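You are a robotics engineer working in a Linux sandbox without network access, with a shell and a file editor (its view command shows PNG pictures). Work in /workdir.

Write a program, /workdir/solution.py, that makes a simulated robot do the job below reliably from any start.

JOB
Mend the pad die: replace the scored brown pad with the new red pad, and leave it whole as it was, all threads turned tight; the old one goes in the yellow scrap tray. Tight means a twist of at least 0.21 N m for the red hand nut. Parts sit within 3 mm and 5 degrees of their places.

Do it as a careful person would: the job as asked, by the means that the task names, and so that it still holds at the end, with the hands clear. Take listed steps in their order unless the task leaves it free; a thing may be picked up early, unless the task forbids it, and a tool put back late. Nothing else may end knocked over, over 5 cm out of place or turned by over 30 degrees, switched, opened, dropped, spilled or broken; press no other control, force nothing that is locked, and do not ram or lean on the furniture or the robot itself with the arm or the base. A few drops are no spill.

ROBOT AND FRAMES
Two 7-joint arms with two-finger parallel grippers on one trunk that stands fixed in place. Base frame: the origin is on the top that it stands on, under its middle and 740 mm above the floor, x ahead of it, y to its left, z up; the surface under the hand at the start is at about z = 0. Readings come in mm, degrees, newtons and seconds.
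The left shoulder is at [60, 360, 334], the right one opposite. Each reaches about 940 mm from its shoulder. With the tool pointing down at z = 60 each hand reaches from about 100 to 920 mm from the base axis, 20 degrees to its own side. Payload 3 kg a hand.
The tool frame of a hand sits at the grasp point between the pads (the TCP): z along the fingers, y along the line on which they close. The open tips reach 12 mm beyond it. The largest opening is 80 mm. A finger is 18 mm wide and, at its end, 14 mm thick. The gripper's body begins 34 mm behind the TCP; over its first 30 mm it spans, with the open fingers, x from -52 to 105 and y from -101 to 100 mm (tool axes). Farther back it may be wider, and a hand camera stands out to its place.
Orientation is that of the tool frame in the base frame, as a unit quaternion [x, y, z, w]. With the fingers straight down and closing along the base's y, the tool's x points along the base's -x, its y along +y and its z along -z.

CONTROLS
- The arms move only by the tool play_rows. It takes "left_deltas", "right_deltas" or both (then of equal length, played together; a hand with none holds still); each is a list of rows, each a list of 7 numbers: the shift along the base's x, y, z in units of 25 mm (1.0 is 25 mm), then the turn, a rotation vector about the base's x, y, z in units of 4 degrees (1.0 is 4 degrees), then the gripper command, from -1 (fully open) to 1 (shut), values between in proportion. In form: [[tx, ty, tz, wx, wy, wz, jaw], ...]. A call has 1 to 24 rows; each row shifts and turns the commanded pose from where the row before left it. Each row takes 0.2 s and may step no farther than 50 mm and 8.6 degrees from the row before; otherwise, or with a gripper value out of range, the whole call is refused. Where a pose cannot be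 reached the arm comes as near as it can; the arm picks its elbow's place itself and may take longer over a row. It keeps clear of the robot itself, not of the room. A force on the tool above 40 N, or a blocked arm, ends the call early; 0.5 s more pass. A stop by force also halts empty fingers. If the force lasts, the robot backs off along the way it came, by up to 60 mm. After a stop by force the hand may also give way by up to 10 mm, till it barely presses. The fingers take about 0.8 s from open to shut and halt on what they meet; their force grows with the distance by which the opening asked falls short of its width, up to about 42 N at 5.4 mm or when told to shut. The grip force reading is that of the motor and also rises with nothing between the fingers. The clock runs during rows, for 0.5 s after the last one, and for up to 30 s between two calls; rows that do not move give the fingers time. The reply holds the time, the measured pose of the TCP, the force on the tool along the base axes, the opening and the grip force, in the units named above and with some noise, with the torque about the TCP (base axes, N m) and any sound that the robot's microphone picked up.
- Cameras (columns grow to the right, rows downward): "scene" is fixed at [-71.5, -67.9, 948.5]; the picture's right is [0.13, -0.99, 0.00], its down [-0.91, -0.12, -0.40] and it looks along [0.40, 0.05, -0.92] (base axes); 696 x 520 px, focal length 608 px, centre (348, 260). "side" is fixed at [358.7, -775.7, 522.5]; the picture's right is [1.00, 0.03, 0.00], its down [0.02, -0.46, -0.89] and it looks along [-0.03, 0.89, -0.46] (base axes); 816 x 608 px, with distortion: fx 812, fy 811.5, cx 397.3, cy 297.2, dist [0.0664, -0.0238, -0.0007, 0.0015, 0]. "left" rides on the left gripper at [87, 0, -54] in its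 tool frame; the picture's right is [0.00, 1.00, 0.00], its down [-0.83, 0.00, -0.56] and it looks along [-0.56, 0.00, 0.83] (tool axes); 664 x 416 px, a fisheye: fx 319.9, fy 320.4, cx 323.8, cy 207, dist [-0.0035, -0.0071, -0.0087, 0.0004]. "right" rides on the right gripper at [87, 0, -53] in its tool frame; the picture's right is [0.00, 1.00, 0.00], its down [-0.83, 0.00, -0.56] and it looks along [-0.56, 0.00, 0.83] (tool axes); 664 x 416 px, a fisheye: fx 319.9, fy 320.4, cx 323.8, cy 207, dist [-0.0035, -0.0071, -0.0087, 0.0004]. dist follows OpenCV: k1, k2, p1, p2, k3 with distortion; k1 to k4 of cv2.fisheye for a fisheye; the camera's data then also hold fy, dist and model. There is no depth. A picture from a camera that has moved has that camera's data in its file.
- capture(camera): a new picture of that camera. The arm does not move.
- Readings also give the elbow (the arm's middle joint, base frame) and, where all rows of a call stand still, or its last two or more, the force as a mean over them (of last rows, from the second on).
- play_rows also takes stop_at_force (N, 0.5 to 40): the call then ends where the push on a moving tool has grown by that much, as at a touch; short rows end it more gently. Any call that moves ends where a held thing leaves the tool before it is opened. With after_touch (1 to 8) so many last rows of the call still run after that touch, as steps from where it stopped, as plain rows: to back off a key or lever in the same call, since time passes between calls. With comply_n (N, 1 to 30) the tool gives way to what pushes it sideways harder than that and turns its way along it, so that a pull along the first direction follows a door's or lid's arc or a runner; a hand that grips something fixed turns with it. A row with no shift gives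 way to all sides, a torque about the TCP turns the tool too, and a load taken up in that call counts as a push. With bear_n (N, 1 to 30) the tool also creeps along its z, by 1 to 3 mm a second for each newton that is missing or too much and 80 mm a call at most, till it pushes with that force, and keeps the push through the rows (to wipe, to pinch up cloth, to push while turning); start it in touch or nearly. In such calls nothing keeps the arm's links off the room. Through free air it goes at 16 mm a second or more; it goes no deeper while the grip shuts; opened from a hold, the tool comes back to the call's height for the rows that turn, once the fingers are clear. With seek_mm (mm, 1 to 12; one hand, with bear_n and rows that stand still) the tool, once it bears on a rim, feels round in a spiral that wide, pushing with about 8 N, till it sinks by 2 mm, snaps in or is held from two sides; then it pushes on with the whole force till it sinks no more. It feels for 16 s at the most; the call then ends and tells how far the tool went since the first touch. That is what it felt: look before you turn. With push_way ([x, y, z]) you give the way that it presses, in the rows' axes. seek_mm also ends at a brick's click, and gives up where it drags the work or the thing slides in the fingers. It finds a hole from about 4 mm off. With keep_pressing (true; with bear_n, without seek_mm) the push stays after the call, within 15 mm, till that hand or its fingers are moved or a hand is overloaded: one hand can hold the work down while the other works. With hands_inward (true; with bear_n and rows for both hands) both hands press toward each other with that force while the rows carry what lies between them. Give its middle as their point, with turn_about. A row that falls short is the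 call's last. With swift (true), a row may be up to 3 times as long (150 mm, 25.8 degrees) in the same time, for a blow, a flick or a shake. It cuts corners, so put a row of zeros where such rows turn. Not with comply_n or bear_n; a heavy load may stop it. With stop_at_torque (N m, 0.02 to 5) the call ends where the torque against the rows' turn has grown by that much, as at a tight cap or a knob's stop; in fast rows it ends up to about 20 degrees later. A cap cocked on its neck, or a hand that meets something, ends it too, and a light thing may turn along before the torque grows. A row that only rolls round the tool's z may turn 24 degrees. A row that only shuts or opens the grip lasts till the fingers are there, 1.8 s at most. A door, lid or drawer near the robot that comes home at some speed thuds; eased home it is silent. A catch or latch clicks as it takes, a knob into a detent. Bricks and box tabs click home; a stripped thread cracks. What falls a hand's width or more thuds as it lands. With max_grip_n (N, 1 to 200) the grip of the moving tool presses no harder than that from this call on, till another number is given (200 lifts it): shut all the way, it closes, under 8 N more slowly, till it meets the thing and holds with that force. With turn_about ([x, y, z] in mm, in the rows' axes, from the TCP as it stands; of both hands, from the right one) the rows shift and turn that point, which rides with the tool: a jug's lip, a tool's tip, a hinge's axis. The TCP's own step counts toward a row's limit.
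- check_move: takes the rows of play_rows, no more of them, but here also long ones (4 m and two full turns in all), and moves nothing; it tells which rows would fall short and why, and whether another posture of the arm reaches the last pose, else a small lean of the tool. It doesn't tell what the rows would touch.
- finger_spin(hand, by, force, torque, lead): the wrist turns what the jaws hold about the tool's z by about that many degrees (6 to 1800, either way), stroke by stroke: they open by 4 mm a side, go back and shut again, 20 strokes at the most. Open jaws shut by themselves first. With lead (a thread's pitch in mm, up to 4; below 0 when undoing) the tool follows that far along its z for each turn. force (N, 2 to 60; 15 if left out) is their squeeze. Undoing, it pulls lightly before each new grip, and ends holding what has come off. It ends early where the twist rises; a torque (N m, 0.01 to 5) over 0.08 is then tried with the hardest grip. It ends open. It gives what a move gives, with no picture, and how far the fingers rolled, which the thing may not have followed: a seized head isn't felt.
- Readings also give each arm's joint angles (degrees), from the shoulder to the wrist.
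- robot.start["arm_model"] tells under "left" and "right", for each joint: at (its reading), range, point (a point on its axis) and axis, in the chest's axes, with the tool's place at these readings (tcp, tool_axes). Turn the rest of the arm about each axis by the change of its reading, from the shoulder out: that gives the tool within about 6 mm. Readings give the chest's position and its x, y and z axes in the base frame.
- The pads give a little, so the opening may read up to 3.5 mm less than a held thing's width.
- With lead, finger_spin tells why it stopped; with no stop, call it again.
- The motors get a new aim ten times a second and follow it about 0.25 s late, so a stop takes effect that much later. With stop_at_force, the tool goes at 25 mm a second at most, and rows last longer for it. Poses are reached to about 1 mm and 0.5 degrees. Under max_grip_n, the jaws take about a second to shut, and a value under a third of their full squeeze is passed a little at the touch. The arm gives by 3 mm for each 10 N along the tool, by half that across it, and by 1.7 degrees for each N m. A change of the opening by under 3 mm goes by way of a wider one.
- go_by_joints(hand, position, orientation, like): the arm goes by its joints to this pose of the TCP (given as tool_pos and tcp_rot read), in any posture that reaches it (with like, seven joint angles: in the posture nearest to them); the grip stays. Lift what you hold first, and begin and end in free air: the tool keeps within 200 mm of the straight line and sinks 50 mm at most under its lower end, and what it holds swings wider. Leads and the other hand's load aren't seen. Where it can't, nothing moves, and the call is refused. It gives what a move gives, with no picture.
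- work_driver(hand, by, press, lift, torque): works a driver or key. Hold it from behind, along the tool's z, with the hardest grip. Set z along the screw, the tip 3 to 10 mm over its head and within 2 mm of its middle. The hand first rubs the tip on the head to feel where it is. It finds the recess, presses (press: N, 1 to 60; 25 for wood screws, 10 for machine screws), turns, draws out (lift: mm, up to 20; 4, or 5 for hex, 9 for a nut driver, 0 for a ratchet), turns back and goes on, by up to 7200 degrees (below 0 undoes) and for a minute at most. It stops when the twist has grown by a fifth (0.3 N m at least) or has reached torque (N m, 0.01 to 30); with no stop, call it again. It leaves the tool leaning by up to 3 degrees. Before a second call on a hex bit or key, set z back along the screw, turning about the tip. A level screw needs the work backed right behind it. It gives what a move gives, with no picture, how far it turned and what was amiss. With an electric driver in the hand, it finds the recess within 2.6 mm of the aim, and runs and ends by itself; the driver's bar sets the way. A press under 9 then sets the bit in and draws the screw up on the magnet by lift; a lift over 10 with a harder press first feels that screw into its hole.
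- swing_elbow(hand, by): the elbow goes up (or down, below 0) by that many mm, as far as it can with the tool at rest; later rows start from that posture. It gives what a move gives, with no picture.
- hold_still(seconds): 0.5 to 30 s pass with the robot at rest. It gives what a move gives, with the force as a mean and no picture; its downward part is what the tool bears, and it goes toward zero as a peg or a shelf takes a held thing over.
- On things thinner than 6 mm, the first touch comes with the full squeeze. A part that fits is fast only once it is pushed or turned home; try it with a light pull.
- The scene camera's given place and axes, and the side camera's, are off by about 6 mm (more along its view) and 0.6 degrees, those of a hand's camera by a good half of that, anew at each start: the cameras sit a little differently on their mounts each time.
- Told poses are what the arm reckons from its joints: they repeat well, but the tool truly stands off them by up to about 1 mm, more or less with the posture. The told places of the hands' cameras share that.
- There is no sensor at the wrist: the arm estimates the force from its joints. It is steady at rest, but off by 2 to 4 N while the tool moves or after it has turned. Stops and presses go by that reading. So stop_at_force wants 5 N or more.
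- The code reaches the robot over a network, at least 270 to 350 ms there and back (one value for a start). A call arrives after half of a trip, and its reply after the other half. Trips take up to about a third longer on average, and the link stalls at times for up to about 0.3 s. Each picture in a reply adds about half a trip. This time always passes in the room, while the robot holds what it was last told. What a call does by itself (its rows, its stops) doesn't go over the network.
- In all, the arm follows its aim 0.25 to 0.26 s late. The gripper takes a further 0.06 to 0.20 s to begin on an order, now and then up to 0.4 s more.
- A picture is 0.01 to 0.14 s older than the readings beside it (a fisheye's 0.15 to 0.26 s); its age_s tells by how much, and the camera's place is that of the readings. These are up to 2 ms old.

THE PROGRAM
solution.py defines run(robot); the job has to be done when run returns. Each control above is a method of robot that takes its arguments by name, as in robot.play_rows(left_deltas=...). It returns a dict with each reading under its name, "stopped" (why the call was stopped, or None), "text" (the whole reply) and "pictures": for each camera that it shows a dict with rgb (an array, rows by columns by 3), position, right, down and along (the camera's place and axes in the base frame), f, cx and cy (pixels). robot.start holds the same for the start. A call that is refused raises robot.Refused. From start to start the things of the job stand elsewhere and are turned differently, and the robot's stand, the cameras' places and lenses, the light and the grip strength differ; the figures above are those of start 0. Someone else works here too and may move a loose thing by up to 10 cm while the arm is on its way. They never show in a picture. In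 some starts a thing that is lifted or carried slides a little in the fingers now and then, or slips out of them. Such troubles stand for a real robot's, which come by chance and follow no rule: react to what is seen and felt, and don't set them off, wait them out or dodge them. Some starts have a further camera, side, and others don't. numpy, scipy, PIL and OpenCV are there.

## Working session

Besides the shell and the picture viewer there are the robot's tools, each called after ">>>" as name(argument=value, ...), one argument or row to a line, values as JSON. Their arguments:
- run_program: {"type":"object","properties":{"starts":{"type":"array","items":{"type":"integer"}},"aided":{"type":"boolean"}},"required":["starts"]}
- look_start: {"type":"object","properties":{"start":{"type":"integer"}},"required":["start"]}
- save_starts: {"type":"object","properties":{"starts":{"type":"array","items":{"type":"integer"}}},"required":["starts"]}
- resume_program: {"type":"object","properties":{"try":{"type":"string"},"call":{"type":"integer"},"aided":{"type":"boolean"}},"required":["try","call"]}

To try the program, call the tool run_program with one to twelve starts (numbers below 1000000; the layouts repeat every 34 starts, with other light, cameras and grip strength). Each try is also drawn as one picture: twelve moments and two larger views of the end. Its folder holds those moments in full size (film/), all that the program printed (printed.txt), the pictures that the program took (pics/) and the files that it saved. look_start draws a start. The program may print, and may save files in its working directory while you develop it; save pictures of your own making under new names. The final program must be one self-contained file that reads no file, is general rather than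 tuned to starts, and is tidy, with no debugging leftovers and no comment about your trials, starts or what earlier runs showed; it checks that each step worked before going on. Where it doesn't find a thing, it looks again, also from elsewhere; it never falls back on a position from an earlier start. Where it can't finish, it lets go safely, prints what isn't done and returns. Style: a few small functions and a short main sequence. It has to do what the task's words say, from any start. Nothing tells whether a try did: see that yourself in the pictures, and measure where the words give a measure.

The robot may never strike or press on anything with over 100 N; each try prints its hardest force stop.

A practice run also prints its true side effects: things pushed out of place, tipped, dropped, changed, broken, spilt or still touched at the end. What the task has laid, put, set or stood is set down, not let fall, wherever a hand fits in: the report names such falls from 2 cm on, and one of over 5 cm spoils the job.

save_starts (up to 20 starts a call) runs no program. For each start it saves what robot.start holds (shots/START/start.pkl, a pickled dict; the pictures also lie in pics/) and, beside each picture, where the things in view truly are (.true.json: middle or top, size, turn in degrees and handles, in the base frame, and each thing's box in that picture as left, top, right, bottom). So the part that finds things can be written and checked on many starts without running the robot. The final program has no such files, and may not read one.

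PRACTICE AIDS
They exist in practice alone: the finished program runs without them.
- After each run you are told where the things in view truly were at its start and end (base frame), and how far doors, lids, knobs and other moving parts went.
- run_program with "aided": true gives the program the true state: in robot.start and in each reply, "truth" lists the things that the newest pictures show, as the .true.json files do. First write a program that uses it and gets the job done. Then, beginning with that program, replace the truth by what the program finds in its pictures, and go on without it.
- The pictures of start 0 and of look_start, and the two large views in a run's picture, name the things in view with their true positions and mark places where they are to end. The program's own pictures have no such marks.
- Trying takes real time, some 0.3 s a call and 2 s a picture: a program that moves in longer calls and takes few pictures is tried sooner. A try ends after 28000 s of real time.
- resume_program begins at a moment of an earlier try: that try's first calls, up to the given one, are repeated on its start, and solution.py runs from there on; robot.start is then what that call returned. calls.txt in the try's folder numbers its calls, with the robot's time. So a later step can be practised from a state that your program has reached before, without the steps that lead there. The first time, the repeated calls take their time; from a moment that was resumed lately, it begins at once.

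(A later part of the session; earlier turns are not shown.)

```bash
cd /workdir && cat src/a_geometry.py src/b_models.py src/d_arm.py
```

```text
"""Mend the pad die: nuts and keeper off, pads swapped, keeper and nuts back on.

Lengths are in mm and angles in degrees. A pose is a 4 x 4 matrix, in the base frame unless
said otherwise. A part's own frame sits at its middle, with x along its length and z up.
"""
import collections
import contextlib
import copy
import functools
import itertools
from dataclasses import dataclass, replace

import cv2
import numpy as np
from numpy.linalg import inv, norm
from scipy.optimize import least_squares
from scipy.spatial import ConvexHull
from scipy.spatial.transform import Rotation


# ---------------------------------------------------------------- poses and shapes

def pose(x=0.0, y=0.0, z=0.0, yaw=0.0, pitch=0.0, roll=0.0):
    matrix = np.eye(4)
    matrix[:3, :3] = Rotation.from_euler("ZYX", [yaw, pitch, roll], degrees=True).as_matrix()
    matrix[:3, 3] = x, y, z
    return matrix


def moved(at, shift=(0, 0, 0), turn=(0, 0, 0)):
    """The pose shifted, and turned about its own origin by a rotation vector."""
    matrix = at.copy()
    matrix[:3, :3] = cv2.Rodrigues(np.radians(np.asarray(turn, float)))[0] @ at[:3, :3]
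    matrix[:3, 3] += shift
    return matrix


def raised(at, by):
    return moved(at, (0, 0, by))


def at_height(at, z):
    return raised(at, z - at[2, 3])


def difference(start, end):
    """The shift and the rotation vector that lead from one pose to another."""
    turn = Rotation.from_matrix(end[:3, :3] @ start[:3, :3].T).as_rotvec(degrees=True)
    return end[:3, 3] - start[:3, 3], turn


def near(at, other, distance, angle):
    shift, turn = difference(at, other)
    return norm(shift) <= distance and norm(turn) <= angle


def transform(at, points):
    return points @ at[:3, :3].T + at[:3, 3]


def yaw_of(at):
    return np.degrees(np.arctan2(-at[0, 1], at[1, 1]))


def tilt_of(at):
    return np.degrees(np.arccos(np.clip(at[2, 2], -1, 1)))


def lie_of(at):
    """The pose without its place on the table and its turn about the vertical."""
    return inv(pose(*at[:2, 3], 0, yaw_of(at))) @ at


def first(items):
    return items[0]


def wrapped(angle, period=360):
    return (angle + period / 2) % period - period / 2


class Solid:
    """A convex body between two rings of corners."""

    def __init__(self, low, high):
        low, high = np.array(low, float), np.array(high, float)
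        self.corners = np.vstack([low, high])
        self.planes = np.unique(ConvexHull(self.corners).equations.round(5), axis=0)
        starts = np.vstack([low, high, low])
        ends = np.vstack([np.roll(low, 1, 0), np.roll(high, 1, 0), high])
        points, tangents = [], []
        for start, edge in zip(starts, ends - starts):
            count = int(np.ceil(norm(edge) / 5))
            points += [start + edge * (k + 0.5) / count for k in range(count)]
            tangents += [edge / norm(edge)] * count
        self.points, self.tangents = np.array(points), np.array(tangents)


class Shape:
    """A union of solids, with points spread along their edges."""

    def __init__(self, *solids):
        self.solids = solids
        self.corners = np.vstack([solid.corners for solid in solids])
        self.points = np.vstack([solid.points for solid in solids])
        self.tangents = np.vstack([solid.tangents for solid in solids])

    def depth(self, at, origin, rays):
        """How far each ray runs before it meets the shape; infinite where it misses."""
        origin, rays = transform(inv(at), origin), rays @ at[:3, :3]
        depth = np.full(rays.shape[:-1], np.inf)
        for solid in self.solids:
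            normals, offsets = solid.planes[:, :3], solid.planes[:, 3]
            rate = rays @ normals.T + 1e-12
            run = -(normals @ origin + offsets) / rate
            enter = np.where(rate < 0, run, -np.inf).max(-1)
            leave = np.where(rate > 0, run, np.inf).min(-1)
            depth = np.where((enter < leave) & (enter > 0), np.minimum(depth, enter), depth)
        return depth

    def distance(self, at, points):
        """A lower bound of each point's distance from the shape; negative inside."""
        points = transform(inv(at), points)
        return np.min([(points @ solid.planes[:, :3].T + solid.planes[:, 3]).max(-1)
                       for solid in self.solids], axis=0)

    def standing(self, at, floor):
        """The pose raised or lowered until the shape's lowest point is at that height."""
        return raised(at, floor - transform(at, self.corners)[:, 2].min())


def ring(x0, x1, y0, y1, z):
    return [(x0, y0, z), (x1, y0, z), (x1, y1, z), (x0, y1, z)]


def box(x0, x1, y0, y1, z0, z1):
    return Solid(ring(x0, x1, y0, y1, z0), ring(x0, x1, y0, y1, z1))


def cylinder(radius, z0, z1, at=np.eye(4), sides=16):
    angles = np.arange(sides) * 2 * np.pi / sides
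    rim = radius * np.c_[np.cos(angles), np.sin(angles), np.zeros(sides)]
    return Solid(transform(at, rim + (0, 0, z0)), transform(at, rim + (0, 0, z1)))


def gap(placed, others):
    """The least distance between one (shape, pose) pair and some others."""
    shape, at = placed
    points, least = transform(at, shape.points), np.inf
    for other, other_at in others:
        distance = other.distance(other_at, points).min()
        if 0 < distance < 50:
            back = shape.distance(at, transform(other_at, other.points)).min()
            distance = np.clip(back, 0, distance)
        least = min(least, distance)
    return least


# ---------------------------------------------------------------- the things of the job

UPRIGHT, FINGERS_DOWN = pose(), pose(pitch=180)


@dataclass(eq=False)
class Kind:
    shape: Shape
    colour: tuple                       # least and most hue, least and most saturation
    grips: tuple = ()                   # (frame at the TCP with z toward the hand, width there)
    shifts: tuple = (0,)                # how far a grip may be moved along the part
    lies: tuple = (UPRIGHT,)            # the ways in which it can lie on the table
    period: int = 180                   # it looks the same after this turn about its z
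    slide: tuple = (3, 0, 3, 0, 8, 0)   # how it can be off between the fingers, in the tool's axes


class Part:
    def __init__(self, name, kind):
        self.name, self.kind = name, kind
        self.at = None                  # None while its place is unknown
        self.was = UPRIGHT              # its pose before that
        self.tried = []                 # tool poses at which a hand has not got hold of it

    def lose(self):
        self.at, self.was = None, self.at

    def least_turned(self, at):
        """Of the poses that look like this one, the nearest to the part's last."""
        last = self.was if self.at is None else self.at
        return min((at @ pose(yaw=turn) for turn in range(0, 360, self.kind.period)),
                   key=lambda at: norm(difference(last, at)[1]))


RED, BROWN = (-20, 11, 0.45, 1), (10, 36, 0.3, 0.85)
YELLOW, BLUE = (36, 65, 0.55, 1), (200, 240, 0.35, 1)

NEW_PAD = Kind(
    Shape(box(-49.5, 49.5, -15.6, 15.6, -20, -6), box(-43.5, 43.5, -10.5, 10.5, -6, 20)), RED,
    grips=((pose(z=13), 22), (pose(z=-16, roll=180), 32),
           (pose(y=-7, roll=90), 40), (pose(y=7, roll=-90), 40)),
    shifts=(0, -12, 12, -22, 22, -32, 32),
    lies=(UPRIGHT, pose(roll=101), pose(roll=180), pose(pitch=103)))
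OLD_PAD = replace(NEW_PAD, colour=BROWN)
KEEPER = Kind(
    Shape(box(-102, -45, -24, 24, -5, 5), box(45, 102, -24, 24, -5, 5),
          box(-45, 45, -24, -12, -5, 5), box(-45, 45, 12, 24, -5, 5)), BLUE,
    grips=((pose(z=9), 48),), shifts=(0, -15, 15, -40, 40, -70, 70))
NUT = Kind(
    Shape(cylinder(12.6, -1, 7), cylinder(7, -7, -1, sides=8),
          *[cylinder(3.8, -1, 6.3, pose(yaw=45 * k) @ pose(11), 8) for k in range(8)]), RED,
    grips=((pose(z=7.5), 29), (pose(z=-6, pitch=180), 29),
           (pose(z=3, pitch=90), 29), (pose(z=3, pitch=-90), 29)),
    lies=(UPRIGHT, pose(pitch=37), pose(pitch=90), pose(pitch=180)),
    period=45, slide=(0.2, 0, 3, 0, 4, 20))
TRAY = Kind(
    Shape(box(-75, -72, -48, 48, -15, 15), box(72, 75, -48, 48, -15, 15),
          box(-73, 73, -50, -47, -15, 15), box(-73, 73, 47, 50, -15, 15),
          box(-73, 73, -48, 48, -15, -11)), YELLOW)

STUDS = (86, -86)
DIE_BASE = Shape(box(-100, 100, -23, 23, 0, 28),
                 box(-100, -51, -23, 23, 28, 42), box(51, 100, -23, 23, 28, 42),
                 box(-51, 51, -23, -17, 28, 42), box(-51, 51, 17, 23, 28, 42),
                 box(-82, -58, -44, 44, 0, 10), box(58, 82, -44, 44, 0, 10),
                 *[cylinder(4, 42, 62, pose(x), 6) for x in STUDS])
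LEAFLET = Shape(Solid(ring(0, 193, -210, 210, 0), ring(134, 138, -210, 210, 265)))
MAST_FOOT = Shape(cylinder(52, 0, 80), box(-120, 72, -28, 28, 80, 115))
ARM_FOOT = Shape(cylinder(95, 0, 45), cylinder(75, 45, 140))
ARM_ROOM = Shape(cylinder(110, 40, 400))    # what the robot keeps the other hand out of
PARKED_ARM = Shape(box(-110, 70, -130, 130, 140, 720), box(0, 560, -125, 125, 500, 810))

PAD_SEAT, KEEPER_SEAT = pose(z=48), pose(z=47)
NUT_SEATS = [pose(x, 0, 59) for x in STUDS]
TRAY_FLOOR = 4
PITCH = 1.25
THREAD_LENGTH = 8       # a loose nut on the stud's tip stands this far over its seat
TWISTS = (0.30, 0.25)   # N m: what is asked for, and what will do if the fingers slip


@functools.lru_cache(maxsize=None)
def hand_shape(opening, margin=0):
    """Fingers, gripper body and camera in the tool frame."""
    inner, wide, back = opening / 2, 9 + margin / 3, -34 + margin
    fingers = []
    for side in (1, -1):
        tip = ring(-wide, wide, side * inner, side * (inner + 14 + margin / 3), -6)
        root = ring(-wide - 2, wide + 2, side * inner, side * (inner + 28 + margin / 3), -34)
        fingers += [Solid(tip, np.add(tip, (0, 0, 18))), Solid(tip, root)]
    return Shape(*fingers, box(-32 - margin, 32 + margin, -101 - margin, 101 + margin, -110, back),
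                 box(-52 - margin, 52 + margin, -55, 55, -290, -64),
                 box(68, 105 + margin, -21 - margin, 21 + margin, -100, back - 8))


# ---------------------------------------------------------------- an arm

SAFE_HEIGHT = 310       # a hand up here is over everything on the table
LOOK_HEIGHT = 60        # of a hand over its grasp when it looks at a part
LIFT = 40               # of a held part over its place
WRIST = np.array([0, 0, -207])


class Trouble(Exception):
    """A step did not work out."""


class Arm:
    """One arm: its readings, what it holds, and its simple moves."""

    def __init__(self, robot, side):
        self.robot, self.side, self.sign = robot, side, 1 if side == "left" else -1
        self.shoulder = np.array(robot.start["arm_model"][side]["point"][0][:2])
        self.rest = pose(*self.shoulder + (450, 0), 500) @ FINGERS_DOWN
        self.gate = self.over((330, -110 * self.sign, SAFE_HEIGHT + 20))
        self.offset = np.zeros(3)           # from its told places to those that both arms share
        self.jaw = -1
        self.load = self.grasp = None       # the part held, and the tool's pose in its frame
        self.read(robot.start)
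        self.mounting = inv(self.tool) @ camera_pose(robot.start["pictures"][side])

    def read(self, reply):
        self.tool = pose(*reply[f"{self.side}_tool_pos"] + self.offset)
        self.tool[:3, :3] = Rotation.from_quat(reply[f"{self.side}_tcp_rot"]).as_matrix()
        self.opening = reply[f"{self.side}_opening"]
        self.joints = reply[f"{self.side}_joint angles"]
        if self.load:
            self.load.at = self.tool @ inv(self.grasp)

    def view(self):
        picture = self.robot.capture(camera=self.side)["pictures"][self.side]
        hand = hand_shape(round(self.opening)), self.tool
        return View(picture, self.tool @ self.mounting, [hand])

    def wrist(self, at):
        """For a tool pose: the wrist's reach, its turn from mid-range, and the unwrapped yaw."""
        x, y = transform(at, WRIST)[:2] - self.shoulder
        middle = np.degrees(np.arctan2(y, x)) - 45 * self.sign
        turn = wrapped(yaw_of(at) - middle)
        return np.hypot(x, y), turn, middle + turn

    def strain(self, at):
        """How ill a tool pose suits the arm: worst with the elbow out or the wrist low."""
        reach, turn, yaw = self.wrist(at)
        outward, low = self.sign * (yaw - turn) + 75, norm(at[:2, 3] - self.shoulder) - reach - 70
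        return ((reach - 550) / 130) ** 4 + (turn / 80) ** 4 + max(outward, low, 0)

    def over(self, point, turn=0):
        """The tool pointing down at a point, the wrist turned so far from mid-range."""
        return pose(*point, turn - self.wrist(pose(*point) @ FINGERS_DOWN)[1]) @ FINGERS_DOWN

    def way(self, start, end, **pace):
        """Poses that lead from one pose to another; wide turns are made in front of the robot."""
        corners = [start, end]
        if norm(difference(start, end)[1]) > 20:
            corners[1:1] = [moved(at, (190 - at[0, 3], 0, 0)) for at in corners if at[0, 3] < 75]
        return [at for pair in zip(corners, corners[1:]) for at in self.arc(*pair, **pace)]

    def arc(self, start, end, step=36, swing=8):
        """Poses on an arc round the shoulder, turning the way round that the wrist allows.

        A short cut would fold the arm and swing its elbow back.
        """
        yaw, end_yaw = self.wrist(start)[2], self.wrist(end)[2]
        here, there = (complex(*at[:2, 3] - self.shoulder) for at in (start, end))
        start, end = moved(start, turn=(0, 0, -yaw)), moved(end, turn=(0, 0, -end_yaw))
        shift, lean = difference(start, end)
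        length = np.hypot(max(abs(here), abs(there)) * abs(np.log(there / here)), shift[2])
        count = int(max(length / step, (abs(end_yaw - yaw) + norm(lean)) / swing)) + 1
        poses = []
        for k in np.linspace(0, 1, count + 1)[1:]:
            arc = here * (there / here) ** k - here
            at = moved(start, (arc.real, arc.imag, shift[2] * k), lean * k)
            poses.append(moved(at, turn=(0, 0, yaw + (end_yaw - yaw) * k)))
        return poses

    def rows(self, corners, **pace):
        """The rows through some poses, with a short halt at each."""
        poses = [self.tool]
        for corner in corners:
            poses += self.way(poses[-1], corner, **pace) + [corner]
        return self.rows_along(poses[1:])

    def straight_rows(self, end):
        shift, turn = difference(self.tool, end)
        shares = np.linspace(0, 1, 21)[1:]
        return self.rows_along([moved(self.tool, shift * k, turn * k) for k in shares])

    def rows_along(self, poses):
        poses = [moved(at, at[:3, 3].round(1) - at[:3, 3]) for at in [self.tool] + poses]
        return [[*(shift / 25).tolist(), *(turn / 4).tolist(), self.jaw]
                for shift, turn in map(difference, poses, poses[1:])]

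    def can_reach(self, *corners):
        if self.wrist(corners[-1])[0] < 280 or abs(self.wrist(corners[-1])[1]) > 150:
            return False
        rows = [row for row in self.rows(corners, step=120, swing=60) if norm(row[:6]) > 1e-3]
        return not rows or "fall short" not in self.robot.check_move(
            **{f"{self.side}_deltas": rows})["text"]

    def play(self, rows, **options):
        """Play rows; True if one of the options ended them early."""
        for k in range(0, len(rows), 24):
            reply = self.robot.play_rows(**{f"{self.side}_deltas": rows[k:k + 24]}, **options)
            self.read(reply)
            stopped = reply["stopped"] or ""
            if self.load and ("left the tool" in stopped or self.opening < 4):
                part, self.load = self.load, None
                part.lose()
                raise Trouble(f"the {part.name} left the fingers")
            if "out of reach" in reply["text"] if options else stopped:
                raise Trouble(f"the {self.side} arm stopped short: {stopped or 'out of reach'}")
            if stopped:
                return True
        return False

    def go(self, *corners):
        for route in corners, corners[-1:]:
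            self.play(self.rows(route, step=24 if self.load else 44))
            if near(self.tool, corners[-1], 5, 3):
                return
        raise Trouble(f"the {self.side} arm stopped short")

    def posture(self, at):
        """Rough joint angles for a tool pose, with the elbow straight up."""
        x, y = transform(at, WRIST)[:2] - self.shoulder
        bearing = np.degrees(np.arctan2(y, x))
        wrist = Rotation.from_matrix((inv(pose(yaw=bearing, pitch=107)) @ at)[:3, :3])
        swivel, bend, spin = wrist.as_euler("ZYZ", degrees=True) * (-self.sign, 1, -self.sign)
        return np.array([-self.sign * bearing, -8, 0, 115, swivel, bend, wrapped(spin + 45) - 45])

    def swing_to(self, at):
        """Go by the joints between poses high over the table."""
        self.read(self.robot.go_by_joints(
            hand=self.side, position=at[:3, 3].tolist(), like=self.posture(at).tolist(),
            orientation=Rotation.from_matrix(at[:3, :3]).as_quat().tolist()))
        if not near(self.tool, at, 10, 5):
            raise Trouble(f"the {self.side} arm stopped short")

    def feel_to(self, at):
        """Move slowly and stop at a touch; True if there was one."""
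        return self.play(self.rows([at], step=4), stop_at_force=6)

    def set_jaws(self, opening):
        self.jaw = 1 - min(opening, 80) / 40
        self.play([[0] * 6 + [self.jaw]] * 2)

    def release(self, opening):
        """Open the fingers and draw them up."""
        self.load = None
        self.set_jaws(opening)
        self.go(raised(self.tool, LOOK_HEIGHT))

    def roll(self, angle, rise=0, **options):
        """Turn quickly about the upright tool's own axis."""
        count = int(abs(angle) / 23) + 1
        row = [0, 0, rise / count / 25, 0, 0, angle / count / 4, self.jaw]
        return self.play([[0] * 6 + [self.jaw]] + [row] * count, **options)
```

```bash
cd /workdir && cat src/e_bench.py; cat src/z_dev.py; cat build.py fs.sh lg.sh
```

```text
# ---------------------------------------------------------------- what is where

# Places and wrist turns for the left hand, mirrored for the right: on the table, and from the die.
LOOKOUTS = [(330, -110, 0), (420, -50, -75), (300, -50, 100)]
CALIBRATION_VIEWS = [(-10, -30, 135, -100), (0, -70, 125, 0), (0, 50, 135, 0), (0, 0, 125, 100)]


class Bench:
    """The arms, and what is known of the things in front of them."""

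    def __init__(self, robot):
        self.robot = robot
        self.arms = [Arm(robot, "left"), Arm(robot, "right")]
        self.keeper, self.tray = Part("keeper plate", KEEPER), Part("scrap tray", TRAY)
        self.old_pad, self.new_pad = Part("brown pad", OLD_PAD), Part("red pad", NEW_PAD)
        self.nuts = [Part("right nut", NUT), Part("left nut", NUT)]
        self.parts = [self.keeper, self.old_pad, *self.nuts, self.new_pad, self.tray]
        self.die = self.leaflet = None
        self.table = TableMap()
        self.scene_correction = np.eye(4)

    def placed(self, without=None):
        """(shape, pose) of everything whose place is known."""
        things = [(MAST_FOOT, np.eye(4)), (DIE_BASE, self.die), (LEAFLET, self.leaflet)]
        things += [(ARM_FOOT, pose(*arm.shoulder)) for arm in self.arms]
        things += [(part.kind.shape, part.at) for part in self.parts if part is not without]
        return [(shape, at) for shape, at in things if at is not None]

    def obstacles(self, without=None):
        """(shape, pose) of all that a hand has to keep clear of."""
        return self.placed(without) + [(ARM_ROOM, pose(*arm.shoulder)) for arm in self.arms]

    def lookalikes(self, part):
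        return [(other.kind.shape, other.at) for other in self.parts if other is not part
                and other.at is not None and other.kind.colour == part.kind.colour]

    def travel(self, arm, end):
        """Take a hand up, across at the lowest height that is clear, and down to a pose."""
        if near(arm.tool, arm.rest, 10, 5):
            self.park()
            arm.swing_to(arm.gate)
        others, height = self.placed(arm.load), min(arm.tool[2, 3], end[2, 3])
        carried = [(hand_shape(round(arm.opening)), np.eye(4))]
        if arm.load:
            carried.append((arm.load.kind.shape, inv(arm.grasp)))
        for height in [*np.arange(height, SAFE_HEIGHT, 15), SAFE_HEIGHT]:
            corners = [at_height(at, max(at[2, 3], height)) for at in (arm.tool, end)]
            if all(gap((shape, at @ inside), others) > 10
                   for at in corners[:1] + arm.way(*corners, step=20) for shape, inside in carried):
                break
        arm.go(*corners, end)

    def park(self):
        for arm in self.arms:
            if not near(arm.tool, arm.rest, 10, 5):
                if self.die is not None:
                    with contextlib.suppress(Trouble):
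                        self.travel(arm, arm.gate)
                if arm.tool[2, 3] < SAFE_HEIGHT + 15:
                    arm.go(at_height(arm.tool, arm.gate[2, 3]))
                arm.swing_to(arm.rest)

    def overview(self):
        self.park()
        picture = self.robot.capture(camera="scene")["pictures"]["scene"]
        return View(picture, self.scene_correction @ camera_pose(picture))

    def without_arms(self, view):
        """The view less the robot's pale arms, which could pass for the table or the leaflet."""
        return view.ignoring([(PARKED_ARM, pose(*arm.shoulder)) for arm in self.arms])

    def all_views(self):
        """The overview, then pictures of the table from the hands, each from another place."""
        yield self.overview()
        for (x, y, turn), arm in itertools.product(LOOKOUTS, self.arms):
            self.travel(arm, arm.over((x, y * arm.sign, SAFE_HEIGHT + 20), turn * arm.sign))
            yield arm.view()

    def close_views(self, place):
        """Pictures of one place from several sides."""
        arm = min(self.arms, key=lambda arm: arm.strain(arm.over(place[:3, 3])))
        views, inward = [], (self.die - place)[:2, 3]
        for turn in (-120, -40, 40, 120):
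            for aside, height in itertools.product((0, 50, 100), (120, 170, 230)):
                tool = arm.over((*place[:2, 3] + aside * inward / norm(inward), height), turn)
                clear = gap((hand_shape(80, 15), tool), self.obstacles()) > 0
                if clear and arm.can_reach(raised(tool, 50), tool):
                    arm.jaw = -1
                    self.travel(arm, tool)
                    views.append(arm.view())
                    break
        return views

    def seen_at(self, part, view):
        """Where a picture shows a part that has not been upset, or None."""
        kind, others, best = part.kind, self.placed(part), (0, None)
        view, lying = view.ignoring(self.lookalikes(part)), kind.shape.standing(UPRIGHT, 0)
        if part.at is not None:
            at = fit([view], kind, part.at, others, LYING, reaches(view, part.at, 9))
            best, lying = (overlap(view, kind, at, others), at), lie_of(at)
        if best[0] < 0.85:
            best = max(best, search(view, kind, lying, others), key=first)
        return part.least_turned(best[1]) if best[0] > 0.7 else None

    def likeness(self, part, at, view):
        return overlap(view.ignoring(self.lookalikes(part)), part.kind, at, self.placed(part))

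    def track(self, view, held=None):
        """Follow the loose parts that have plainly moved in a picture; True if there are any."""
        changed = False
        for part in self.parts[::-1]:
            loose = part.at is not None and part is not held and not self.on_die(part)
            at = self.seen_at(part, view) if loose else None
            if (at is not None and near(at, part.at, 150, 180) and not near(at, part.at, 10, 25)
                    and self.likeness(part, at, view) > self.likeness(part, part.at, view) + 0.2):
                part.at, changed = at, True
        return changed

    def hunt(self, part):
        """Find a part that may lie anywhere and anyhow."""
        tried, others, lookalikes = [], self.placed(part), self.lookalikes(part)
        for view in self.all_views():
            for blob in patches(view.ignoring(lookalikes), part.kind, others, 0.3):
                rough = footprint(view, blob, 10)[0]
                on_table = self.table.room(rough[None, :3, 3]) > 0
                if on_table and not any(near(rough, at, 30, 180) for at in tried):
                    tried.append(rough)
                    views = [view.ignoring(lookalikes) for view in self.close_views(rough)]
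                    score, at = search_fallen(views, part.kind, rough, others)
                    if score > 0.7:
                        return part.least_turned(at)
        raise Trouble(f"the {part.name} is nowhere to be seen")

    def survey(self):
        """Look over the table for what has moved, and hunt for what is missing."""
        view = self.overview()
        contrast, leaflet = search_leaflet([self.without_arms(view)], self.die)
        if contrast > CLEAR_EDGE:
            self.leaflet = leaflet
        self.track(view)
        missing = [part for part in self.parts if part.at is None]
        if not missing:
            self.table.update(self.without_arms(view), self.placed())
        for part in missing:
            part.at = self.hunt(part)

    def on_die(self, part):
        seats = NUT_SEATS if part.kind is NUT else [PAD_SEAT, KEEPER_SEAT]
        return part.at is not None and tilt_of(part.at) < 15 and any(
            near(part.at, self.die @ seat, THREAD_LENGTH + 3, 180) for seat in seats)


def calibrate(views, die):
    """Fit the die's place and the correction of a hand camera's mounting to each other."""

    def unpack(values):
        return (moved(np.eye(4), values[:3], values[3:6]),
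                die @ pose(values[6], values[7], 0, values[8]), values[9:])

    def errors(values):
        correction, *state = unpack(values)
        parts = assembled(*state)
        return np.concatenate([misfit(view, match, parts[k][1], camera @ correction)
                               for view, camera, k, match in matches] + [values / doubt])

    cameras, values = [view.at for view in views], np.zeros(11)
    doubt = np.array([5, 5, 5, 0.5, 0.5, 0.5, 10, 10, 5, 20, 20])
    for reach in (28, 18, 10, 6, 3, 3):
        correction, *state = unpack(values)
        matches = []
        for view, camera in zip(views, cameras):
            view.at = camera @ correction
            matches += [(view, camera, k, match_outline(view, *part, reach))
                        for k, part in enumerate(assembled(*state))]
        values = least_squares(errors, values, loss="cauchy", f_scale=reach / 5, max_nfev=20).x
    left_over = abs(errors(values))
    if len(left_over) < 100 * len(views) or np.median(left_over) > 0.8:
        raise Trouble("the close pictures of the die do not agree")
    return unpack(values)


def first_look(bench):
    """Rough poses of the die and the leaflet, and whether the die's comes from the overview."""
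    views, found = [], False
    for view in bench.all_views():
        if not found:
            score, die = search_die(view)
            found, from_overview = score > 0.55, not views
        views.append(bench.without_arms(view))
        if found:
            contrast, leaflet = search_leaflet(views, die)
            if contrast > CLEAR_EDGE:
                break
    if not found:
        raise Trouble("the die is nowhere to be seen")
    return die, leaflet, from_overview


def find_die(bench):
    """Find the die, and set every camera right by it."""
    rough, bench.leaflet, from_overview = first_look(bench)
    bench.die = rough
    for arm in bench.arms:
        views = []
        for x, y, z, turn in CALIBRATION_VIEWS:
            bench.travel(arm, arm.over(bench.die[:3, 3] + (x, y * arm.sign, z), turn * arm.sign))
            views.append(arm.view())
        score, die = max(map(search_die, views), key=first)
        if score < 0.5:
            raise Trouble("the die is not under the hand")
        correction, die, nut_yaws = calibrate(views, die)
        arm.mounting = arm.mounting @ correction
        if arm is bench.arms[0]:
            bench.die = die
        arm.offset = arm.offset + difference(die, bench.die)[0]
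    for part, (_, at, _) in zip(bench.parts, assembled(bench.die, nut_yaws)):
        part.at = at
    correction = bench.die @ inv(rough)
    bench.leaflet = correction @ bench.leaflet
    if from_overview:
        bench.scene_correction = correction @ bench.scene_correction


def find_loose_things(bench):
    """Find the tray and the new pad, and map the table from above and from both hands."""
    views, loose = [], [bench.tray, bench.new_pad]
    for view in bench.all_views():
        views.append(view)
        for part in loose:
            part.at = bench.seen_at(part, view)
        loose = [part for part in loose if part.at is None]
        if len(views) > 2 and not loose:
            break
    else:
        raise Trouble(f"the {loose[0].name} is nowhere to be seen")
    for view in reversed(views):
        bench.table.update(bench.without_arms(view), bench.placed())


# ================= development hooks
import pickle as _pk, time as _time, os as _os, traceback as _tb
np.set_printoptions(suppress=True, precision=1, linewidth=200)
_LOG = open(globals().get('_LOGNAME', 'log.txt'), 'w'); _CALLS = []; _TRUTH = []
def _log(*a): print(*a, file=_LOG, flush=True)
_print = print
def print(*a, **k):
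    _print(*a, **k)
    if 'file' not in k:
        _print('PRINT', *a, file=_LOG, flush=True)
        if str(a[0]).startswith('Trouble') and 'dropped' not in a[0]:
            _TROUBLES.append(a)
            if len(_TROUBLES) > globals().get('_MAXTROUBLE', 99): raise RuntimeError('troubles')
_TROUBLES = []
def _P(at): return 'None' if at is None else '%s y%.1f t%.1f' % (at[:3, 3].round(1), yaw_of(at), tilt_of(at))
def _strip(r): return {**r, 'pictures': {c: {k: v for k, v in p.items() if k != 'rgb'} for c, p in r.get('pictures', {}).items()}}
_NAMES = {'keeper plate': 'keeper plate', 'scrap tray': 'yellow scrap tray', 'brown pad': 'scored brown pad', 'red pad': 'new red pad', 'left nut': 'red hand nut', 'right nut': 'red hand nut'}
def _true(part, at):
    c = [t for t in _TRUTH if t['name'] == _NAMES[part.name] and 'centre' in t]
    if not c: return ''
    if at is None: return ' TRUE ' + str([(t['centre'], t['yaw'], t['tilt']) for t in c])
    t = min(c, key=lambda t: norm(t['centre'] - at[:3, 3]))
    return ' ERR %s y%.1f truetilt %s' % ((at[:3, 3] - t['centre']).round(1), wrapped(yaw_of(at) - t['yaw'], part.kind.period), t['tilt'])
def _files(d): return [_os.path.abspath(d) + '/pics/' + f for f in sorted(_os.listdir(d + '/pics'), key=lambda f: int(f.split('_')[0])) if f.endswith('png') and not f.startswith('000')]
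class _Proxy:
    def __init__(s, robot, replay=None, upto=0):
        s.r = robot; s.Refused = robot.Refused; s.dir = replay; s.upto = upto
        s.old = _pk.load(open(replay + '/calls.pkl', 'rb')) if replay else None
        if replay:
            for p, f in zip([p for c in s.old if c[0] == 'capture' for p in c[2]['pictures'].values() if 'file' not in p], _files(replay)): p['file'] = f
        s.start = s.old[0][2] if replay else robot.start
        _CALLS.append(('start', {}, _strip(s.start)))
    def __getattr__(s, name):
        def call(**k):
            n = len(_CALLS); m = sum(not isinstance(c[2], str) for c in _CALLS)
            if s.old and m <= s.upto:
                nm, kk, r = s.old[n]
                assert nm == name, ('replay differs', n, nm, name)
                if isinstance(r, dict):
                    for c, p in r.get('pictures', {}).items():
                        p['rgb'] = cv2.imread(p['file'])[..., ::-1]
            else:
                try: r = getattr(s.r, name)(**k)
                except s.Refused as e: r = str(e)
            if isinstance(r, str):
                _CALLS.append((name, k, r)); _log(m, name, 'REFUSED', r); raise s.Refused(r)
            _CALLS.append((name, k, _strip(r)))
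            if 'leant' in r.get('text', '') and name != 'check_move': _log(r['text']); raise RuntimeError(r['stopped'])
            if 'truth' in r: _TRUTH[:] = r['truth']
            sides = [k['hand']] if 'hand' in k else [x for x in ('left', 'right') if x + '_deltas' in k]
            if name == 'capture': _log(m, 'capture', k['camera']); _PIC[:] = ['%03d_%s' % (m, k['camera']), dict(_CALLS[-1][2]['pictures'][k['camera']], index=sum('file' not in p for c in _CALLS if c[0] == 'capture' for p in c[2]['pictures'].values()) - 1)]
            elif name == 'check_move': _log(m, 'check', sides, r['text'][:200])
            else:
              for d in sides:
                R = (Rotation.from_quat(r[d + '_tcp_rot']) * Rotation.from_quat([0, 1, 0, 0])).as_euler('ZYX', degrees=True)
                extra = [l[:200] for l in r['text'].split('\n') if not l.startswith(('left_', 'right_', 't:', 'chest', 'right joints', 'left joints'))]
                _log(m, 't%.0f' % r['t'], name[:6], d[0], len(k.get(d + '_deltas', [])), {a: b for a, b in k.items() if not isinstance(b, (list, str))} or '', np.array(r[d + '_tool_pos']), R.round(1), 'o', r[d + '_opening'], 'F', np.array(r[d + '_contact_force']).round().astype(int), 'e', np.array(r[d + '_elbow'][:2]).round().astype(int), 'q', np.array(r[d + '_joint angles']).round().astype(int), extra or '')
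            return r
        return call
def _wrap(owner, name, after=None, before=None):
    f = getattr(owner, name, None) if owner else globals().get(name)
    if f is None: return
    def g(*a, **k):
        if before: before(*a, **k)
        t = _time.process_time(); r = f(*a, **k); t = _time.process_time() - t
        if after: _log('     ', name, after(r, *a, **k), '(%.1fs)' % t)
        return r
    setattr(owner, name, g) if owner else globals().__setitem__(name, g)
_PIC = []; _VISION = []
def _record(fn, b, p, v):
    a = [a for a in b.arms if a.side in _PIC[0]]
    _VISION.append(dict(fn=fn, file=_PIC[0], picture=_PIC[1], camera=v.at, part=p.name, parts={q.name: q.at for q in b.parts}, die=b.die, leaflet=b.leaflet, tool=a[0].tool if a else None, opening=a[0].opening if a else None, truth=list(_TRUTH)))
_wrap(Bench, 'seen_at', lambda r, b, p, v, *a, **k: '%s %s ov %.2f%s' % (p.name, _P(r), 0 if r is None else overlap(v.ignoring(b.lookalikes(p)), p.kind, r, b.placed(p)), _true(p, r)), lambda b, p, v, *a, **k: _record('seen', b, p, v))
_wrap(None, 'still_there', lambda r, b, p, v: '%s %s shown %.2f/%.2f' % (p.name, r, *[v.shows(transform(p.at, p.kind.shape.points), o).mean() for o in (b.placed(p), [])]))
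_wrap(None, 'calibrate', lambda r, *a: 'corr %s %s die %s nuts %s' % (*difference(np.eye(4), r[0]), _P(r[1]), r[2]))
_wrap(None, 'search_leaflet', lambda r, *a: '%.2f %s' % (r[0], _P(r[1])))
_wrap(None, 'choose', lambda r, b, p, *a, **k: 'None' if r is None else '%s %s approach %s o%d goal %s' % (p.name, r.arm.side, _P(r.hold.approach @ FINGERS_DOWN), r.opening, _P(r.goal)))
_wrap(None, 'check_hold', lambda r, b, a, v, *x: '%s in tool %s ov %.2f%s' % (a.load.name, _P(FINGERS_DOWN @ inv(a.grasp)), overlap(v.ignoring(b.lookalikes(a.load)), a.load.kind, a.load.at, b.placed(a.load)), _true(a.load, a.load.at)), lambda b, a, v, *x: _record('held', b, a.load, v))
def _seated(b, p, v):
    _record('seated', b, p, v); v = v.ignoring(b.lookalikes(p))
    _log('      seated', p.name, _P(p.at), 'ov', ['%.2f' % overlap(v, p.kind, raised(p.at, z), b.placed(p)) for z in (0, 3, 6)], _true(p, p.at))
_wrap(None, 'check_seated', None, _seated)
if globals().get('_CHECK'):
    _tighten = tighten
    def tighten(b, arm, nut):
        _tighten(b, arm, nut); seat = seat_under(b, nut); yaw = lambda: [(t['centre'], t['yaw']) for t in _TRUTH if t['name'] == 'red hand nut']
        _log('TWIST before', yaw()); arm.go(raised(arm.tool, -LOOK_HEIGHT)); regrip(arm, seat, 0, STROKE / 2)
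        arm.read(arm.robot.finger_spin(hand=arm.side, by=360, force=25, torque=0.24, lead=PITCH)); arm.release(arm.opening); arm.view(); _log('TWIST after', yaw())
_HUNT = []
_wrap(Bench, 'hunt', lambda r, b, p: '%s %s%s' % (p.name, _P(r), _true(p, r)), lambda b, p: _HUNT.__setitem__(slice(None), [b, p]))
_wrap(Bench, 'close_views', lambda r, *a: len(r), lambda *a: _HUNT.append(1))
_wrap(None, 'search_fallen', lambda r, *a: (_HUNT.pop(), _VISION.append(dict(fn='fallen', part=_HUNT[1].name, tool=None, count=len(a[0]), rough=a[2])), '%.2f %s' % (r[0], _P(r[1])) + _true(_HUNT[1], r[1]))[-1])
_view = Arm.view
def _view2(a):
    v = _view(a)
    if len(_HUNT) == 3: _record('close', *_HUNT[:2], v)
    return v
Arm.view = _view2
_travel = Bench.travel; _DROPPED = []; _STEP = []
def _travel2(b, arm, end):
    rng = np.random.default_rng(int(abs(b.die[0, 3]) * 1e6) % 100000 + len(_CALLS)) if b.die is not None else None
    if not arm.load or _STEP[0] in _DROPPED or rng.random() > globals().get('_DROP', 0): return _travel(b, arm, end)
    play = arm.play
    def play2(rows, **k):
        del arm.play; _DROPPED.append(_STEP[0]); n = rng.integers(0, max(len(rows) - 3, 1)); part = arm.load
        _log('!!!!! DROP', part.name, n, len(rows)); jaw = 1 - min(arm.opening + 25, 80) / 40
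        arm.load = None; play(rows[:n] + [r[:6] + [jaw] for r in rows[n:n + 4]]); part.lose()
        raise Trouble('dropped ' + part.name)
    arm.play = play2
    return _travel(b, arm, end)
Bench.travel = _travel2
_wrap(None, 'succeeds', None, lambda b, s, *t: _STEP.__setitem__(slice(None), [_STEPS[0]]))
_wrap(None, 'succeeds', lambda r, *a: r, lambda b, s, *t: _log('=====', s.__name__, [getattr(x, 'name', '') for x in t]))
_succeeds = succeeds; _STEPS = [0]
def succeeds(*a):
    _STEPS[0] += 1
    if _STEPS[0] > globals().get('_MAXSTEPS', 99): raise RuntimeError('enough')
    return _succeeds(*a)
_run = run
def run(robot):
    try: _run(_Proxy(robot, *globals().get('_REPLAY', ())))
    except RuntimeError as e: print('DEV STOP', e)
    except Exception: print(_tb.format_exc())
    finally:
        if '_LOGNAME' not in globals(): _pk.dump(_CALLS, open('calls.pkl', 'wb')); _pk.dump(_VISION, open('vision.pkl', 'wb'))
"""python build.py [dev [NAME=expr ...]]   NAME: MAXSTEPS MAXTROUBLE REPLAY=(dir,upto)"""
import sys,glob,os
files=sorted(glob.glob('/workdir/src/[a-y]_*.py'))
s=''.join(open(f).read() for f in files)
if len(sys.argv)>1:
    s+='\n'+''.join('_%s\n'%a for a in sys.argv[2:] if '=' in a)
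    s+=''.join(open(a).read() for a in sys.argv[2:] if '=' not in a)
    s+=open('/workdir/src/z_dev.py').read()
open('/workdir/solution.py','w').write(s); compile(s,'s','exec'); print(len(s.split('\n')),'lines')
#!/bin/bash
# fs.sh run : context of force stops
grep -B${2:-4} -A${3:-2} 'passed its limit' runs/$1/log.txt | grep -v -e ' check ' -e PRINT | sed -e 's/ e \[[^]]*\]//' -e 's/  */ /g' -e "s/'stops so far[^']*',*//" -e "s/'head pan[^']*',*//" | cut -c1-190
#!/bin/bash
# lg.sh run from-call count
awk -v n=$2 '($1+0>=n && $1 ~ /^[0-9]+$/){p=1} p' runs/$1/log.txt | grep -v -e ' check ' -e 'capture' -e search_leaflet -e go_by_ -e close_views | sed -e 's/ e \[.*q \[[^]]*\]//' -e 's/  */ /g' -e 's/play_r //' | cut -c1-200 | head -${3:-60}
```

```bash
cd /workdir && cat src/c_vision.py
```

```text
# ---------------------------------------------------------------- pictures

LYING = (20, 20, 0, 0, 0, 30)       # how a part on a level surface can be off
ANYHOW = (10, 10, 10, 20, 20, 30)   # how a part that has fallen can be off
CLEAR_EDGE = 0.3                    # the contrast of the leaflet's foot when most of it is seen


class View:
    """One white-balanced picture, its camera, and the shapes known to be in the way."""

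    def __init__(self, picture, at=None, screens=()):
        self.at = camera_pose(picture) if at is None else at
        self.screens, self.ignored = list(screens), []
        self.focal = np.array([picture["f"], picture.get("fy", picture["f"])])
        self.middle = np.array([picture["cx"], picture["cy"]]) - 0.5
        self.fisheye = picture.get("model") == "fisheye"
        dist = list(picture.get("dist", [0] * 5))
        self.radial = [1] + (dist if self.fisheye else [dist[0], dist[1], dist[4]])
        rgb = cv2.GaussianBlur(np.asarray(picture["rgb"], np.float32), (0, 0), 0.7)
        grey = rgb[(rgb.mean(2) > 0.5 * rgb.mean()) & (rgb.min(2) > 0.5 * rgb.max(2))]
        self.rgb = rgb / np.median(grey / grey.mean(1, keepdims=True), axis=0) / np.median(grey)
        self.hsv = cv2.cvtColor(self.rgb, cv2.COLOR_RGB2HSV)
        self.masks = {}

    def stretch(self, radius):
        return np.polynomial.polynomial.polyval(np.minimum(radius, 1.5) ** 2, self.radial)

    def project(self, points, at=None):
        points = transform(inv(self.at if at is None else at), points)
        across = norm(points[..., :2], axis=-1, keepdims=True) + 1e-9
        angle = np.arctan2(across, points[..., 2:])
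        radius = angle if self.fisheye else np.tan(np.minimum(angle, 1.4))
        return self.middle + self.focal * points[..., :2] / across * radius * self.stretch(radius)

    def rays(self, pixels):
        flat = (pixels - self.middle) / self.focal
        radius = seen = norm(flat, axis=-1, keepdims=True) + 1e-9
        for _ in range(5):
            radius = seen / self.stretch(radius)
        angle = radius if self.fisheye else np.arctan(radius)
        return np.concatenate([flat / seen * np.sin(angle), np.cos(angle)], -1) @ self.at[:3, :3].T

    def on_plane(self, pixels, z):
        rays = self.rays(pixels)
        return self.at[:3, 3] + rays * (z - self.at[2, 3]) / np.minimum(rays[..., 2:], -1e-3)

    def ignoring(self, placed):
        """The same view without the pixels of some (shape, pose) pairs."""
        view = copy.copy(self)
        view.ignored = placed
        return view

    def covers(self, pixels):
        inside = np.all((pixels > 1) & (pixels < np.array(self.rgb.shape[1::-1]) - 2), axis=-1)
        inside &= norm((pixels - self.middle) / self.focal, axis=-1) < 1.0
        return inside & np.isinf(self.depth(self.ignored, pixels))

    def depth(self, placed, pixels):
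        """The distance to the nearest of some (shape, pose) pairs at each pixel."""
        rays, depth = self.rays(pixels), np.full(pixels.shape[:-1], np.inf)
        for shape, at in placed:
            depth = np.minimum(depth, shape.depth(at, self.at[:3, 3], rays))
        return depth

    def shows(self, points, others, pixels=None):
        pixels = self.project(points) if pixels is None else pixels
        distance = norm(points - self.at[:3, 3], axis=-1)
        return self.covers(pixels) & (self.depth(self.screens + others, pixels) > distance - 2)

    def mask(self, colour):
        """One for the pixels that have this colour, also under glare, and zero elsewhere."""
        if colour not in self.masks:
            hue, saturation, value = cv2.split(self.hsv)
            low, high, least, most = colour
            chroma = saturation * value * ((hue - low) % 360 < high - low) * (saturation <= most)
            full = (saturation > least) & (chroma > 0.06)
            glaring = full | (saturation > 0.18) & (chroma > 0.12)
            self.masks[colour] = np.maximum(full, cv2.erode(np.float32(glaring), np.ones((5, 5))))
        return self.masks[colour]

    def greys(self):
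        """The brightness of each pixel; not a number where it is coloured or shows the robot."""
        pixels = np.indices(self.rgb.shape[1::-1]).T
        grey = self.covers(pixels) & (self.hsv[..., 1] < 0.3)
        return np.where(grey & np.isinf(self.depth(self.screens, pixels)), self.rgb.min(2), np.nan)

    def blobs(self, colour):
        """The pixels of each patch of a colour."""
        mask = self.mask(colour).astype(np.uint8)
        mask = cv2.morphologyEx(mask, cv2.MORPH_CLOSE, np.ones((3, 3)))
        mask = cv2.morphologyEx(mask, cv2.MORPH_OPEN, np.ones((3, 3)))
        count, labels, stats, _ = cv2.connectedComponentsWithStats(mask)
        return [np.argwhere(labels == k)[:, ::-1].astype(float)
                for k in range(1, count) if stats[k, cv2.CC_STAT_AREA] > 30]


def camera_pose(picture):
    at = np.eye(4)
    at[:3] = np.column_stack([picture[key] for key in ("right", "down", "along", "position")])
    return at


def sample(image, pixels):
    flat = pixels.reshape(1, -1, 2).astype(np.float32)
    if not flat.size:
        return np.zeros(pixels.shape[:-1] + image.shape[2:])
    values = [cv2.remap(image, flat[:, k:k + 30000], None, cv2.INTER_LINEAR)[0]
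              for k in range(0, flat.shape[1], 30000)]
    return np.concatenate(values).reshape(pixels.shape[:-1] + image.shape[2:])


def outline(view, shape, at, others):
    """The shape's points on its visible outline, their pixels and the outward normals there."""
    points = transform(at, shape.points)
    pixels = view.project(points)
    normals = (view.project(transform(at, shape.points + 0.2 * shape.tangents)) - pixels)[:, ::-1]
    normals *= (1, -1) / (norm(normals, axis=1, keepdims=True) + 1e-9)
    probes = pixels + np.array([-0.2, 0.2, -3, 3])[:, None, None] * normals
    hit = np.isfinite(view.depth([(shape, at)], probes))
    keep = np.flatnonzero((hit[0] != hit[1]) & (hit[2] == hit[0]) & (hit[3] == hit[1]))
    keep = keep[view.shows(points[keep], others, probes[2:, keep]).all(0)]
    return shape.points[keep], pixels[keep], np.where(hit[0, :, None], normals, -normals)[keep]


def match_outline(view, kind, at, others, reach):
    """Pair outline points with the nearest border of the part's colour within reach pixels."""
    points, pixels, normals = outline(view, kind.shape, at, others)
    steps = np.arange(-reach - 4, reach + 5)
    lines = pixels[:, None] + steps[:, None] * normals[:, None]
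    inside = sample(view.mask(kind.colour), lines)
    drop = (inside[:, 1:-7] + inside[:, 2:-6] + inside[:, 3:-5]
            - inside[:, 5:-3] - inside[:, 6:-2] - inside[:, 7:-1])
    drop = np.where(drop > 2, drop + 5 - 0.05 * abs(steps[4:-4]), 0)
    keep = np.flatnonzero(drop.max(1) > 0)
    window = drop.argmax(1)[keep, None] + np.arange(9)
    rgb = sample(view.rgb, lines[keep[:, None], window])
    change = np.einsum("nkc,nc->nk", np.diff(rgb - rgb.mean(2, keepdims=True), axis=1),
                       rgb[:, 7] - rgb[:, 1])
    weight = np.maximum(change, 0) ** 2 * np.hanning(10)[1:-1] + 1e-15
    offset = ((steps[window[:, 1:]] - 0.5) * weight).sum(1) / weight.sum(1)
    return points[keep], pixels[keep] + offset[:, None] * normals[keep], normals[keep]


def misfit(view, match, at, camera=None):
    points, pixels, normals = match
    return ((view.project(transform(at, points), camera) - pixels) * normals).sum(1)


def reaches(view, at, doubt):
    """Narrowing search widths, in pixels, for a part whose place is in doubt by so much."""
    pixels = doubt * view.focal[0] / norm(at[:3, 3] - view.at[:3, 3])
    return [max(3, round(pixels * share)) for share in (1, 0.5, 0.22, 0)]


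def fit(views, kind, start, others, freedom, steps, axes=np.eye(3)):
    """Move a part from its start pose until its outline lies on the borders in the pictures.

    freedom holds the likely shifts along, and turns about, the given axes;
    steps holds the search width of each round.
    """
    free = np.flatnonzero(freedom)

    def posed(values):
        change = np.zeros(6)
        change[free] = values * np.array(freedom)[free]
        return moved(start, axes @ change[:3], axes @ change[3:])

    def errors(values):
        at = posed(values)
        return np.concatenate([misfit(view, match, at) for view, match in matches] + [values])

    values = np.zeros(len(free))
    for reach in steps:
        guess = posed(values)
        matches = [(view, match_outline(view, kind, guess, others, reach)) for view in views]
        values = least_squares(errors, values, loss="cauchy", f_scale=reach / 4, max_nfev=15).x
    return posed(values)


def overlap(view, kind, at, others):
    """From 0 to 1: how well the part, posed so, covers the patch of its colour.

    Stray colour counts less on other things, which may mirror the part.
    """
    corners = view.project(transform(at, kind.shape.points))
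    low, high = corners.min(0), corners.max(0)
    rim = 0.2 * (high - low).min()
    pixels = np.stack(np.meshgrid(*np.linspace(low - rim, high + rim, 60).T), -1)
    pixels = pixels[view.covers(pixels)]
    own, other = view.depth([(kind.shape, at)], pixels), view.depth(view.screens + others, pixels)
    expected = own < other + 1
    seen = sample(view.mask(kind.colour), pixels) > 0.5
    union = np.maximum(expected, seen * np.where(np.isinf(other), 1, 0.4))
    return (expected & seen).sum() / max(union.sum(), 60)


def footprint(view, blob, z):
    """The middle and direction of a patch if it lies at that height, and its length."""
    spots = view.on_plane(blob, z)[:, :2].astype(np.float32)
    (x, y), (length, width), yaw = cv2.minAreaRect(spots)
    return pose(x, y, yaw=yaw + 90 * (width > length)), max(length, width)


def patches(view, kind, others, least):
    """The patches of a part's colour that have at least this share of its length, largest first."""
    found, size = [], np.ptp(kind.shape.corners[:, 0])
    for blob in view.blobs(kind.colour):
        around = blob + 3 * np.array([(1, 1), (1, -1), (-1, 1), (-1, -1)])[:, None]
        blob = blob[view.covers(around).all(0)]
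        if len(blob) > 30 and least < footprint(view, blob, 10)[1] / size < 2:
            middle = blob.mean(0)
            behind = view.depth([other for other in others if other[0] is LEAFLET], middle)
            if np.isinf(behind) or view.at[2, 3] + behind * view.rays(middle)[2] < 25:
                found.append(blob)
    return sorted(found, key=len, reverse=True)


def search(view, kind, lying, others):
    """The best (overlap, pose) in one picture for a part at a known height and tilt."""
    best = 0, None
    for blob in patches(view, kind, others, 0.65):
        place = footprint(view, blob, lying[2, 3])[0]
        steps = reaches(view, place, 5 if kind is NUT else 14)
        for yaw in (0, 202.5 if kind is NUT else 180):
            at = fit([view], kind, place @ pose(yaw=yaw) @ lying, others, LYING, steps)
            if gap((kind.shape, raised(at, 1)), others) > -12:
                best = max(best, (overlap(view, kind, at, others), at), key=first)
    return best


def triangulate(sightings):
    """The point nearest to the lines of sight through some (view, patch) pairs."""
    rays = [view.rays(blob.mean(0)) for view, blob in sightings]
    across = [np.eye(3) - np.outer(ray, ray) for ray in rays]
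    pulls = [matrix @ view.at[:3, 3] for matrix, (view, _) in zip(across, sightings)]
    return np.linalg.lstsq(sum(across), sum(pulls), rcond=None)[0]


def search_fallen(views, kind, rough, others):
    """The best (overlap, pose) of a part that may lie anyhow, from close pictures round it."""
    sightings = []
    for view in views:
        blobs = [blob for blob in patches(view, kind, others, 0.2)
                 if norm(view.on_plane(blob, 10) - rough[:3, 3], axis=1).min() < 70]
        sightings += [(view, blob) for blob in blobs[:1]]
    if len(sightings) < 2:
        return 0, None
    middle = triangulate(sightings)
    view, blob = max(sightings, key=lambda sighting: len(sighting[1]))
    yaw, best = yaw_of(footprint(view, blob, middle[2])[0]), (0, None)
    steps = reaches(view, rough, 6 if kind is NUT else 18)
    for lie, turn in itertools.product(kind.lies, (0, 90, 180, 270)):
        free = pose(*middle, yaw + turn * (1.125 if kind is NUT else 1)) @ lie
        for start, freedom, bonus in (kind.shape.standing(free, 0), LYING, 0.02), (free, ANYHOW, 0):
            at = fit(views, kind, start, others, freedom, steps[:1] + steps)
            score = np.mean([overlap(view, kind, at, others) for view, _ in sightings])
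            if transform(at, kind.shape.corners)[:, 2].min() > -2.5:
                best = max(best, (score + bonus, at), key=first)
    return best


def assembled(die, nut_yaws=(0, 0)):
    """(kind, pose, what may hide it) for each coloured part of the die as it is at first."""
    parts = [(KEEPER, die @ KEEPER_SEAT), (OLD_PAD, die @ PAD_SEAT)]
    parts += [(NUT, die @ seat @ pose(yaw=yaw)) for seat, yaw in zip(NUT_SEATS, nut_yaws)]
    return [(kind, at, [(DIE_BASE, die)] + [(k.shape, a) for k, a in parts if a is not at])
            for kind, at in parts]


def search_die(view):
    """The best (overlap, pose) of the assembled die in one picture."""
    best = 0, None
    for blob in view.blobs(BLUE):
        die, length = footprint(view, blob, KEEPER_SEAT[2, 3])
        if 160 < length < 250:
            die = die @ pose(yaw=180 * (die[1, 0] > 0))
            for reach in (6, 3):
                kind, at, others = assembled(die)[0]
                die = fit([view], kind, at, others, LYING, [reach]) @ inv(KEEPER_SEAT)
            score = np.mean([overlap(view, *part) for part in assembled(die)])
            if score > best[0]:
                best = score, die
    return best


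def search_leaflet(views, die):
    """(contrast, pose) of the leaflet's foot: a straight edge behind the die, white beyond."""
    best, images = (0, None), [view.greys() for view in views]
    grid = np.stack(np.meshgrid(np.arange(20, 400, 2.0), np.arange(-500, 500, 5.0), 0,
                                indexing="ij"), -1)[:, :, 0]
    for yaw in np.arange(-30, 30.1, 1):
        frame = pose(*die[:2, 3], yaw=yaw)
        light = np.log([sample(image, view.project(transform(frame, grid))) + 0.02
                        for view, image in zip(views, images)])
        step = np.nan_to_num(np.fmax.reduce(light[:, 3:] - light[:, :-3]), nan=0.05)
        along = cv2.blur(np.clip(step, -0.3, 0.4), (84, 3), borderType=cv2.BORDER_CONSTANT)
        row, column = np.unravel_index(along.argmax(), along.shape)
        if along.max() > best[0]:
            best = along.max(), frame @ pose(*grid[row, column] + (3, 0, 0))
    return best


class TableMap:
    """Where the table has been seen to be free of things that are no part of the job."""

    CELL, CORNER = 5.0, np.array([-100, -600, 0])
    GRID = CORNER + CELL * np.stack(np.meshgrid(range(160), range(240), 0), -1)[:, :, 0]

    def __init__(self):
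        self.distances = np.zeros(self.GRID.shape[:2], np.float32)

    def update(self, view, known):
        pixels, shown = view.project(self.GRID), view.shows(self.GRID, [])
        rgb = sample(cv2.GaussianBlur(view.rgb, (0, 0), 1.5), pixels) + 0.02
        contrast = cv2.morphologyEx(np.log(rgb.mean(2)), cv2.MORPH_GRADIENT, np.ones((3, 3)))
        plain = (contrast < 0.2) & (rgb.min(2) > 0.75 * rgb.max(2))
        plain = np.where(shown, plain, self.distances > 0)
        _, labels = cv2.connectedComponents(np.uint8(plain), connectivity=4)
        bare = np.uint8(labels == np.bincount(labels[plain], minlength=1).argmax())
        explained = cv2.dilate(np.uint8(np.isfinite(view.depth(known, pixels))), np.ones((9, 9)))
        free = np.where(shown, explained | bare, self.distances > 0)
        free = cv2.morphologyEx(free, cv2.MORPH_CLOSE, np.ones((5, 5)))
        self.distances = self.CELL * cv2.distanceTransform(free, cv2.DIST_L2, 5)

    def room(self, points):
        """How near these points come to such things, seen from above."""
        return sample(self.distances, (points - self.CORNER)[:, :2] / self.CELL).min(initial=np.inf)
```

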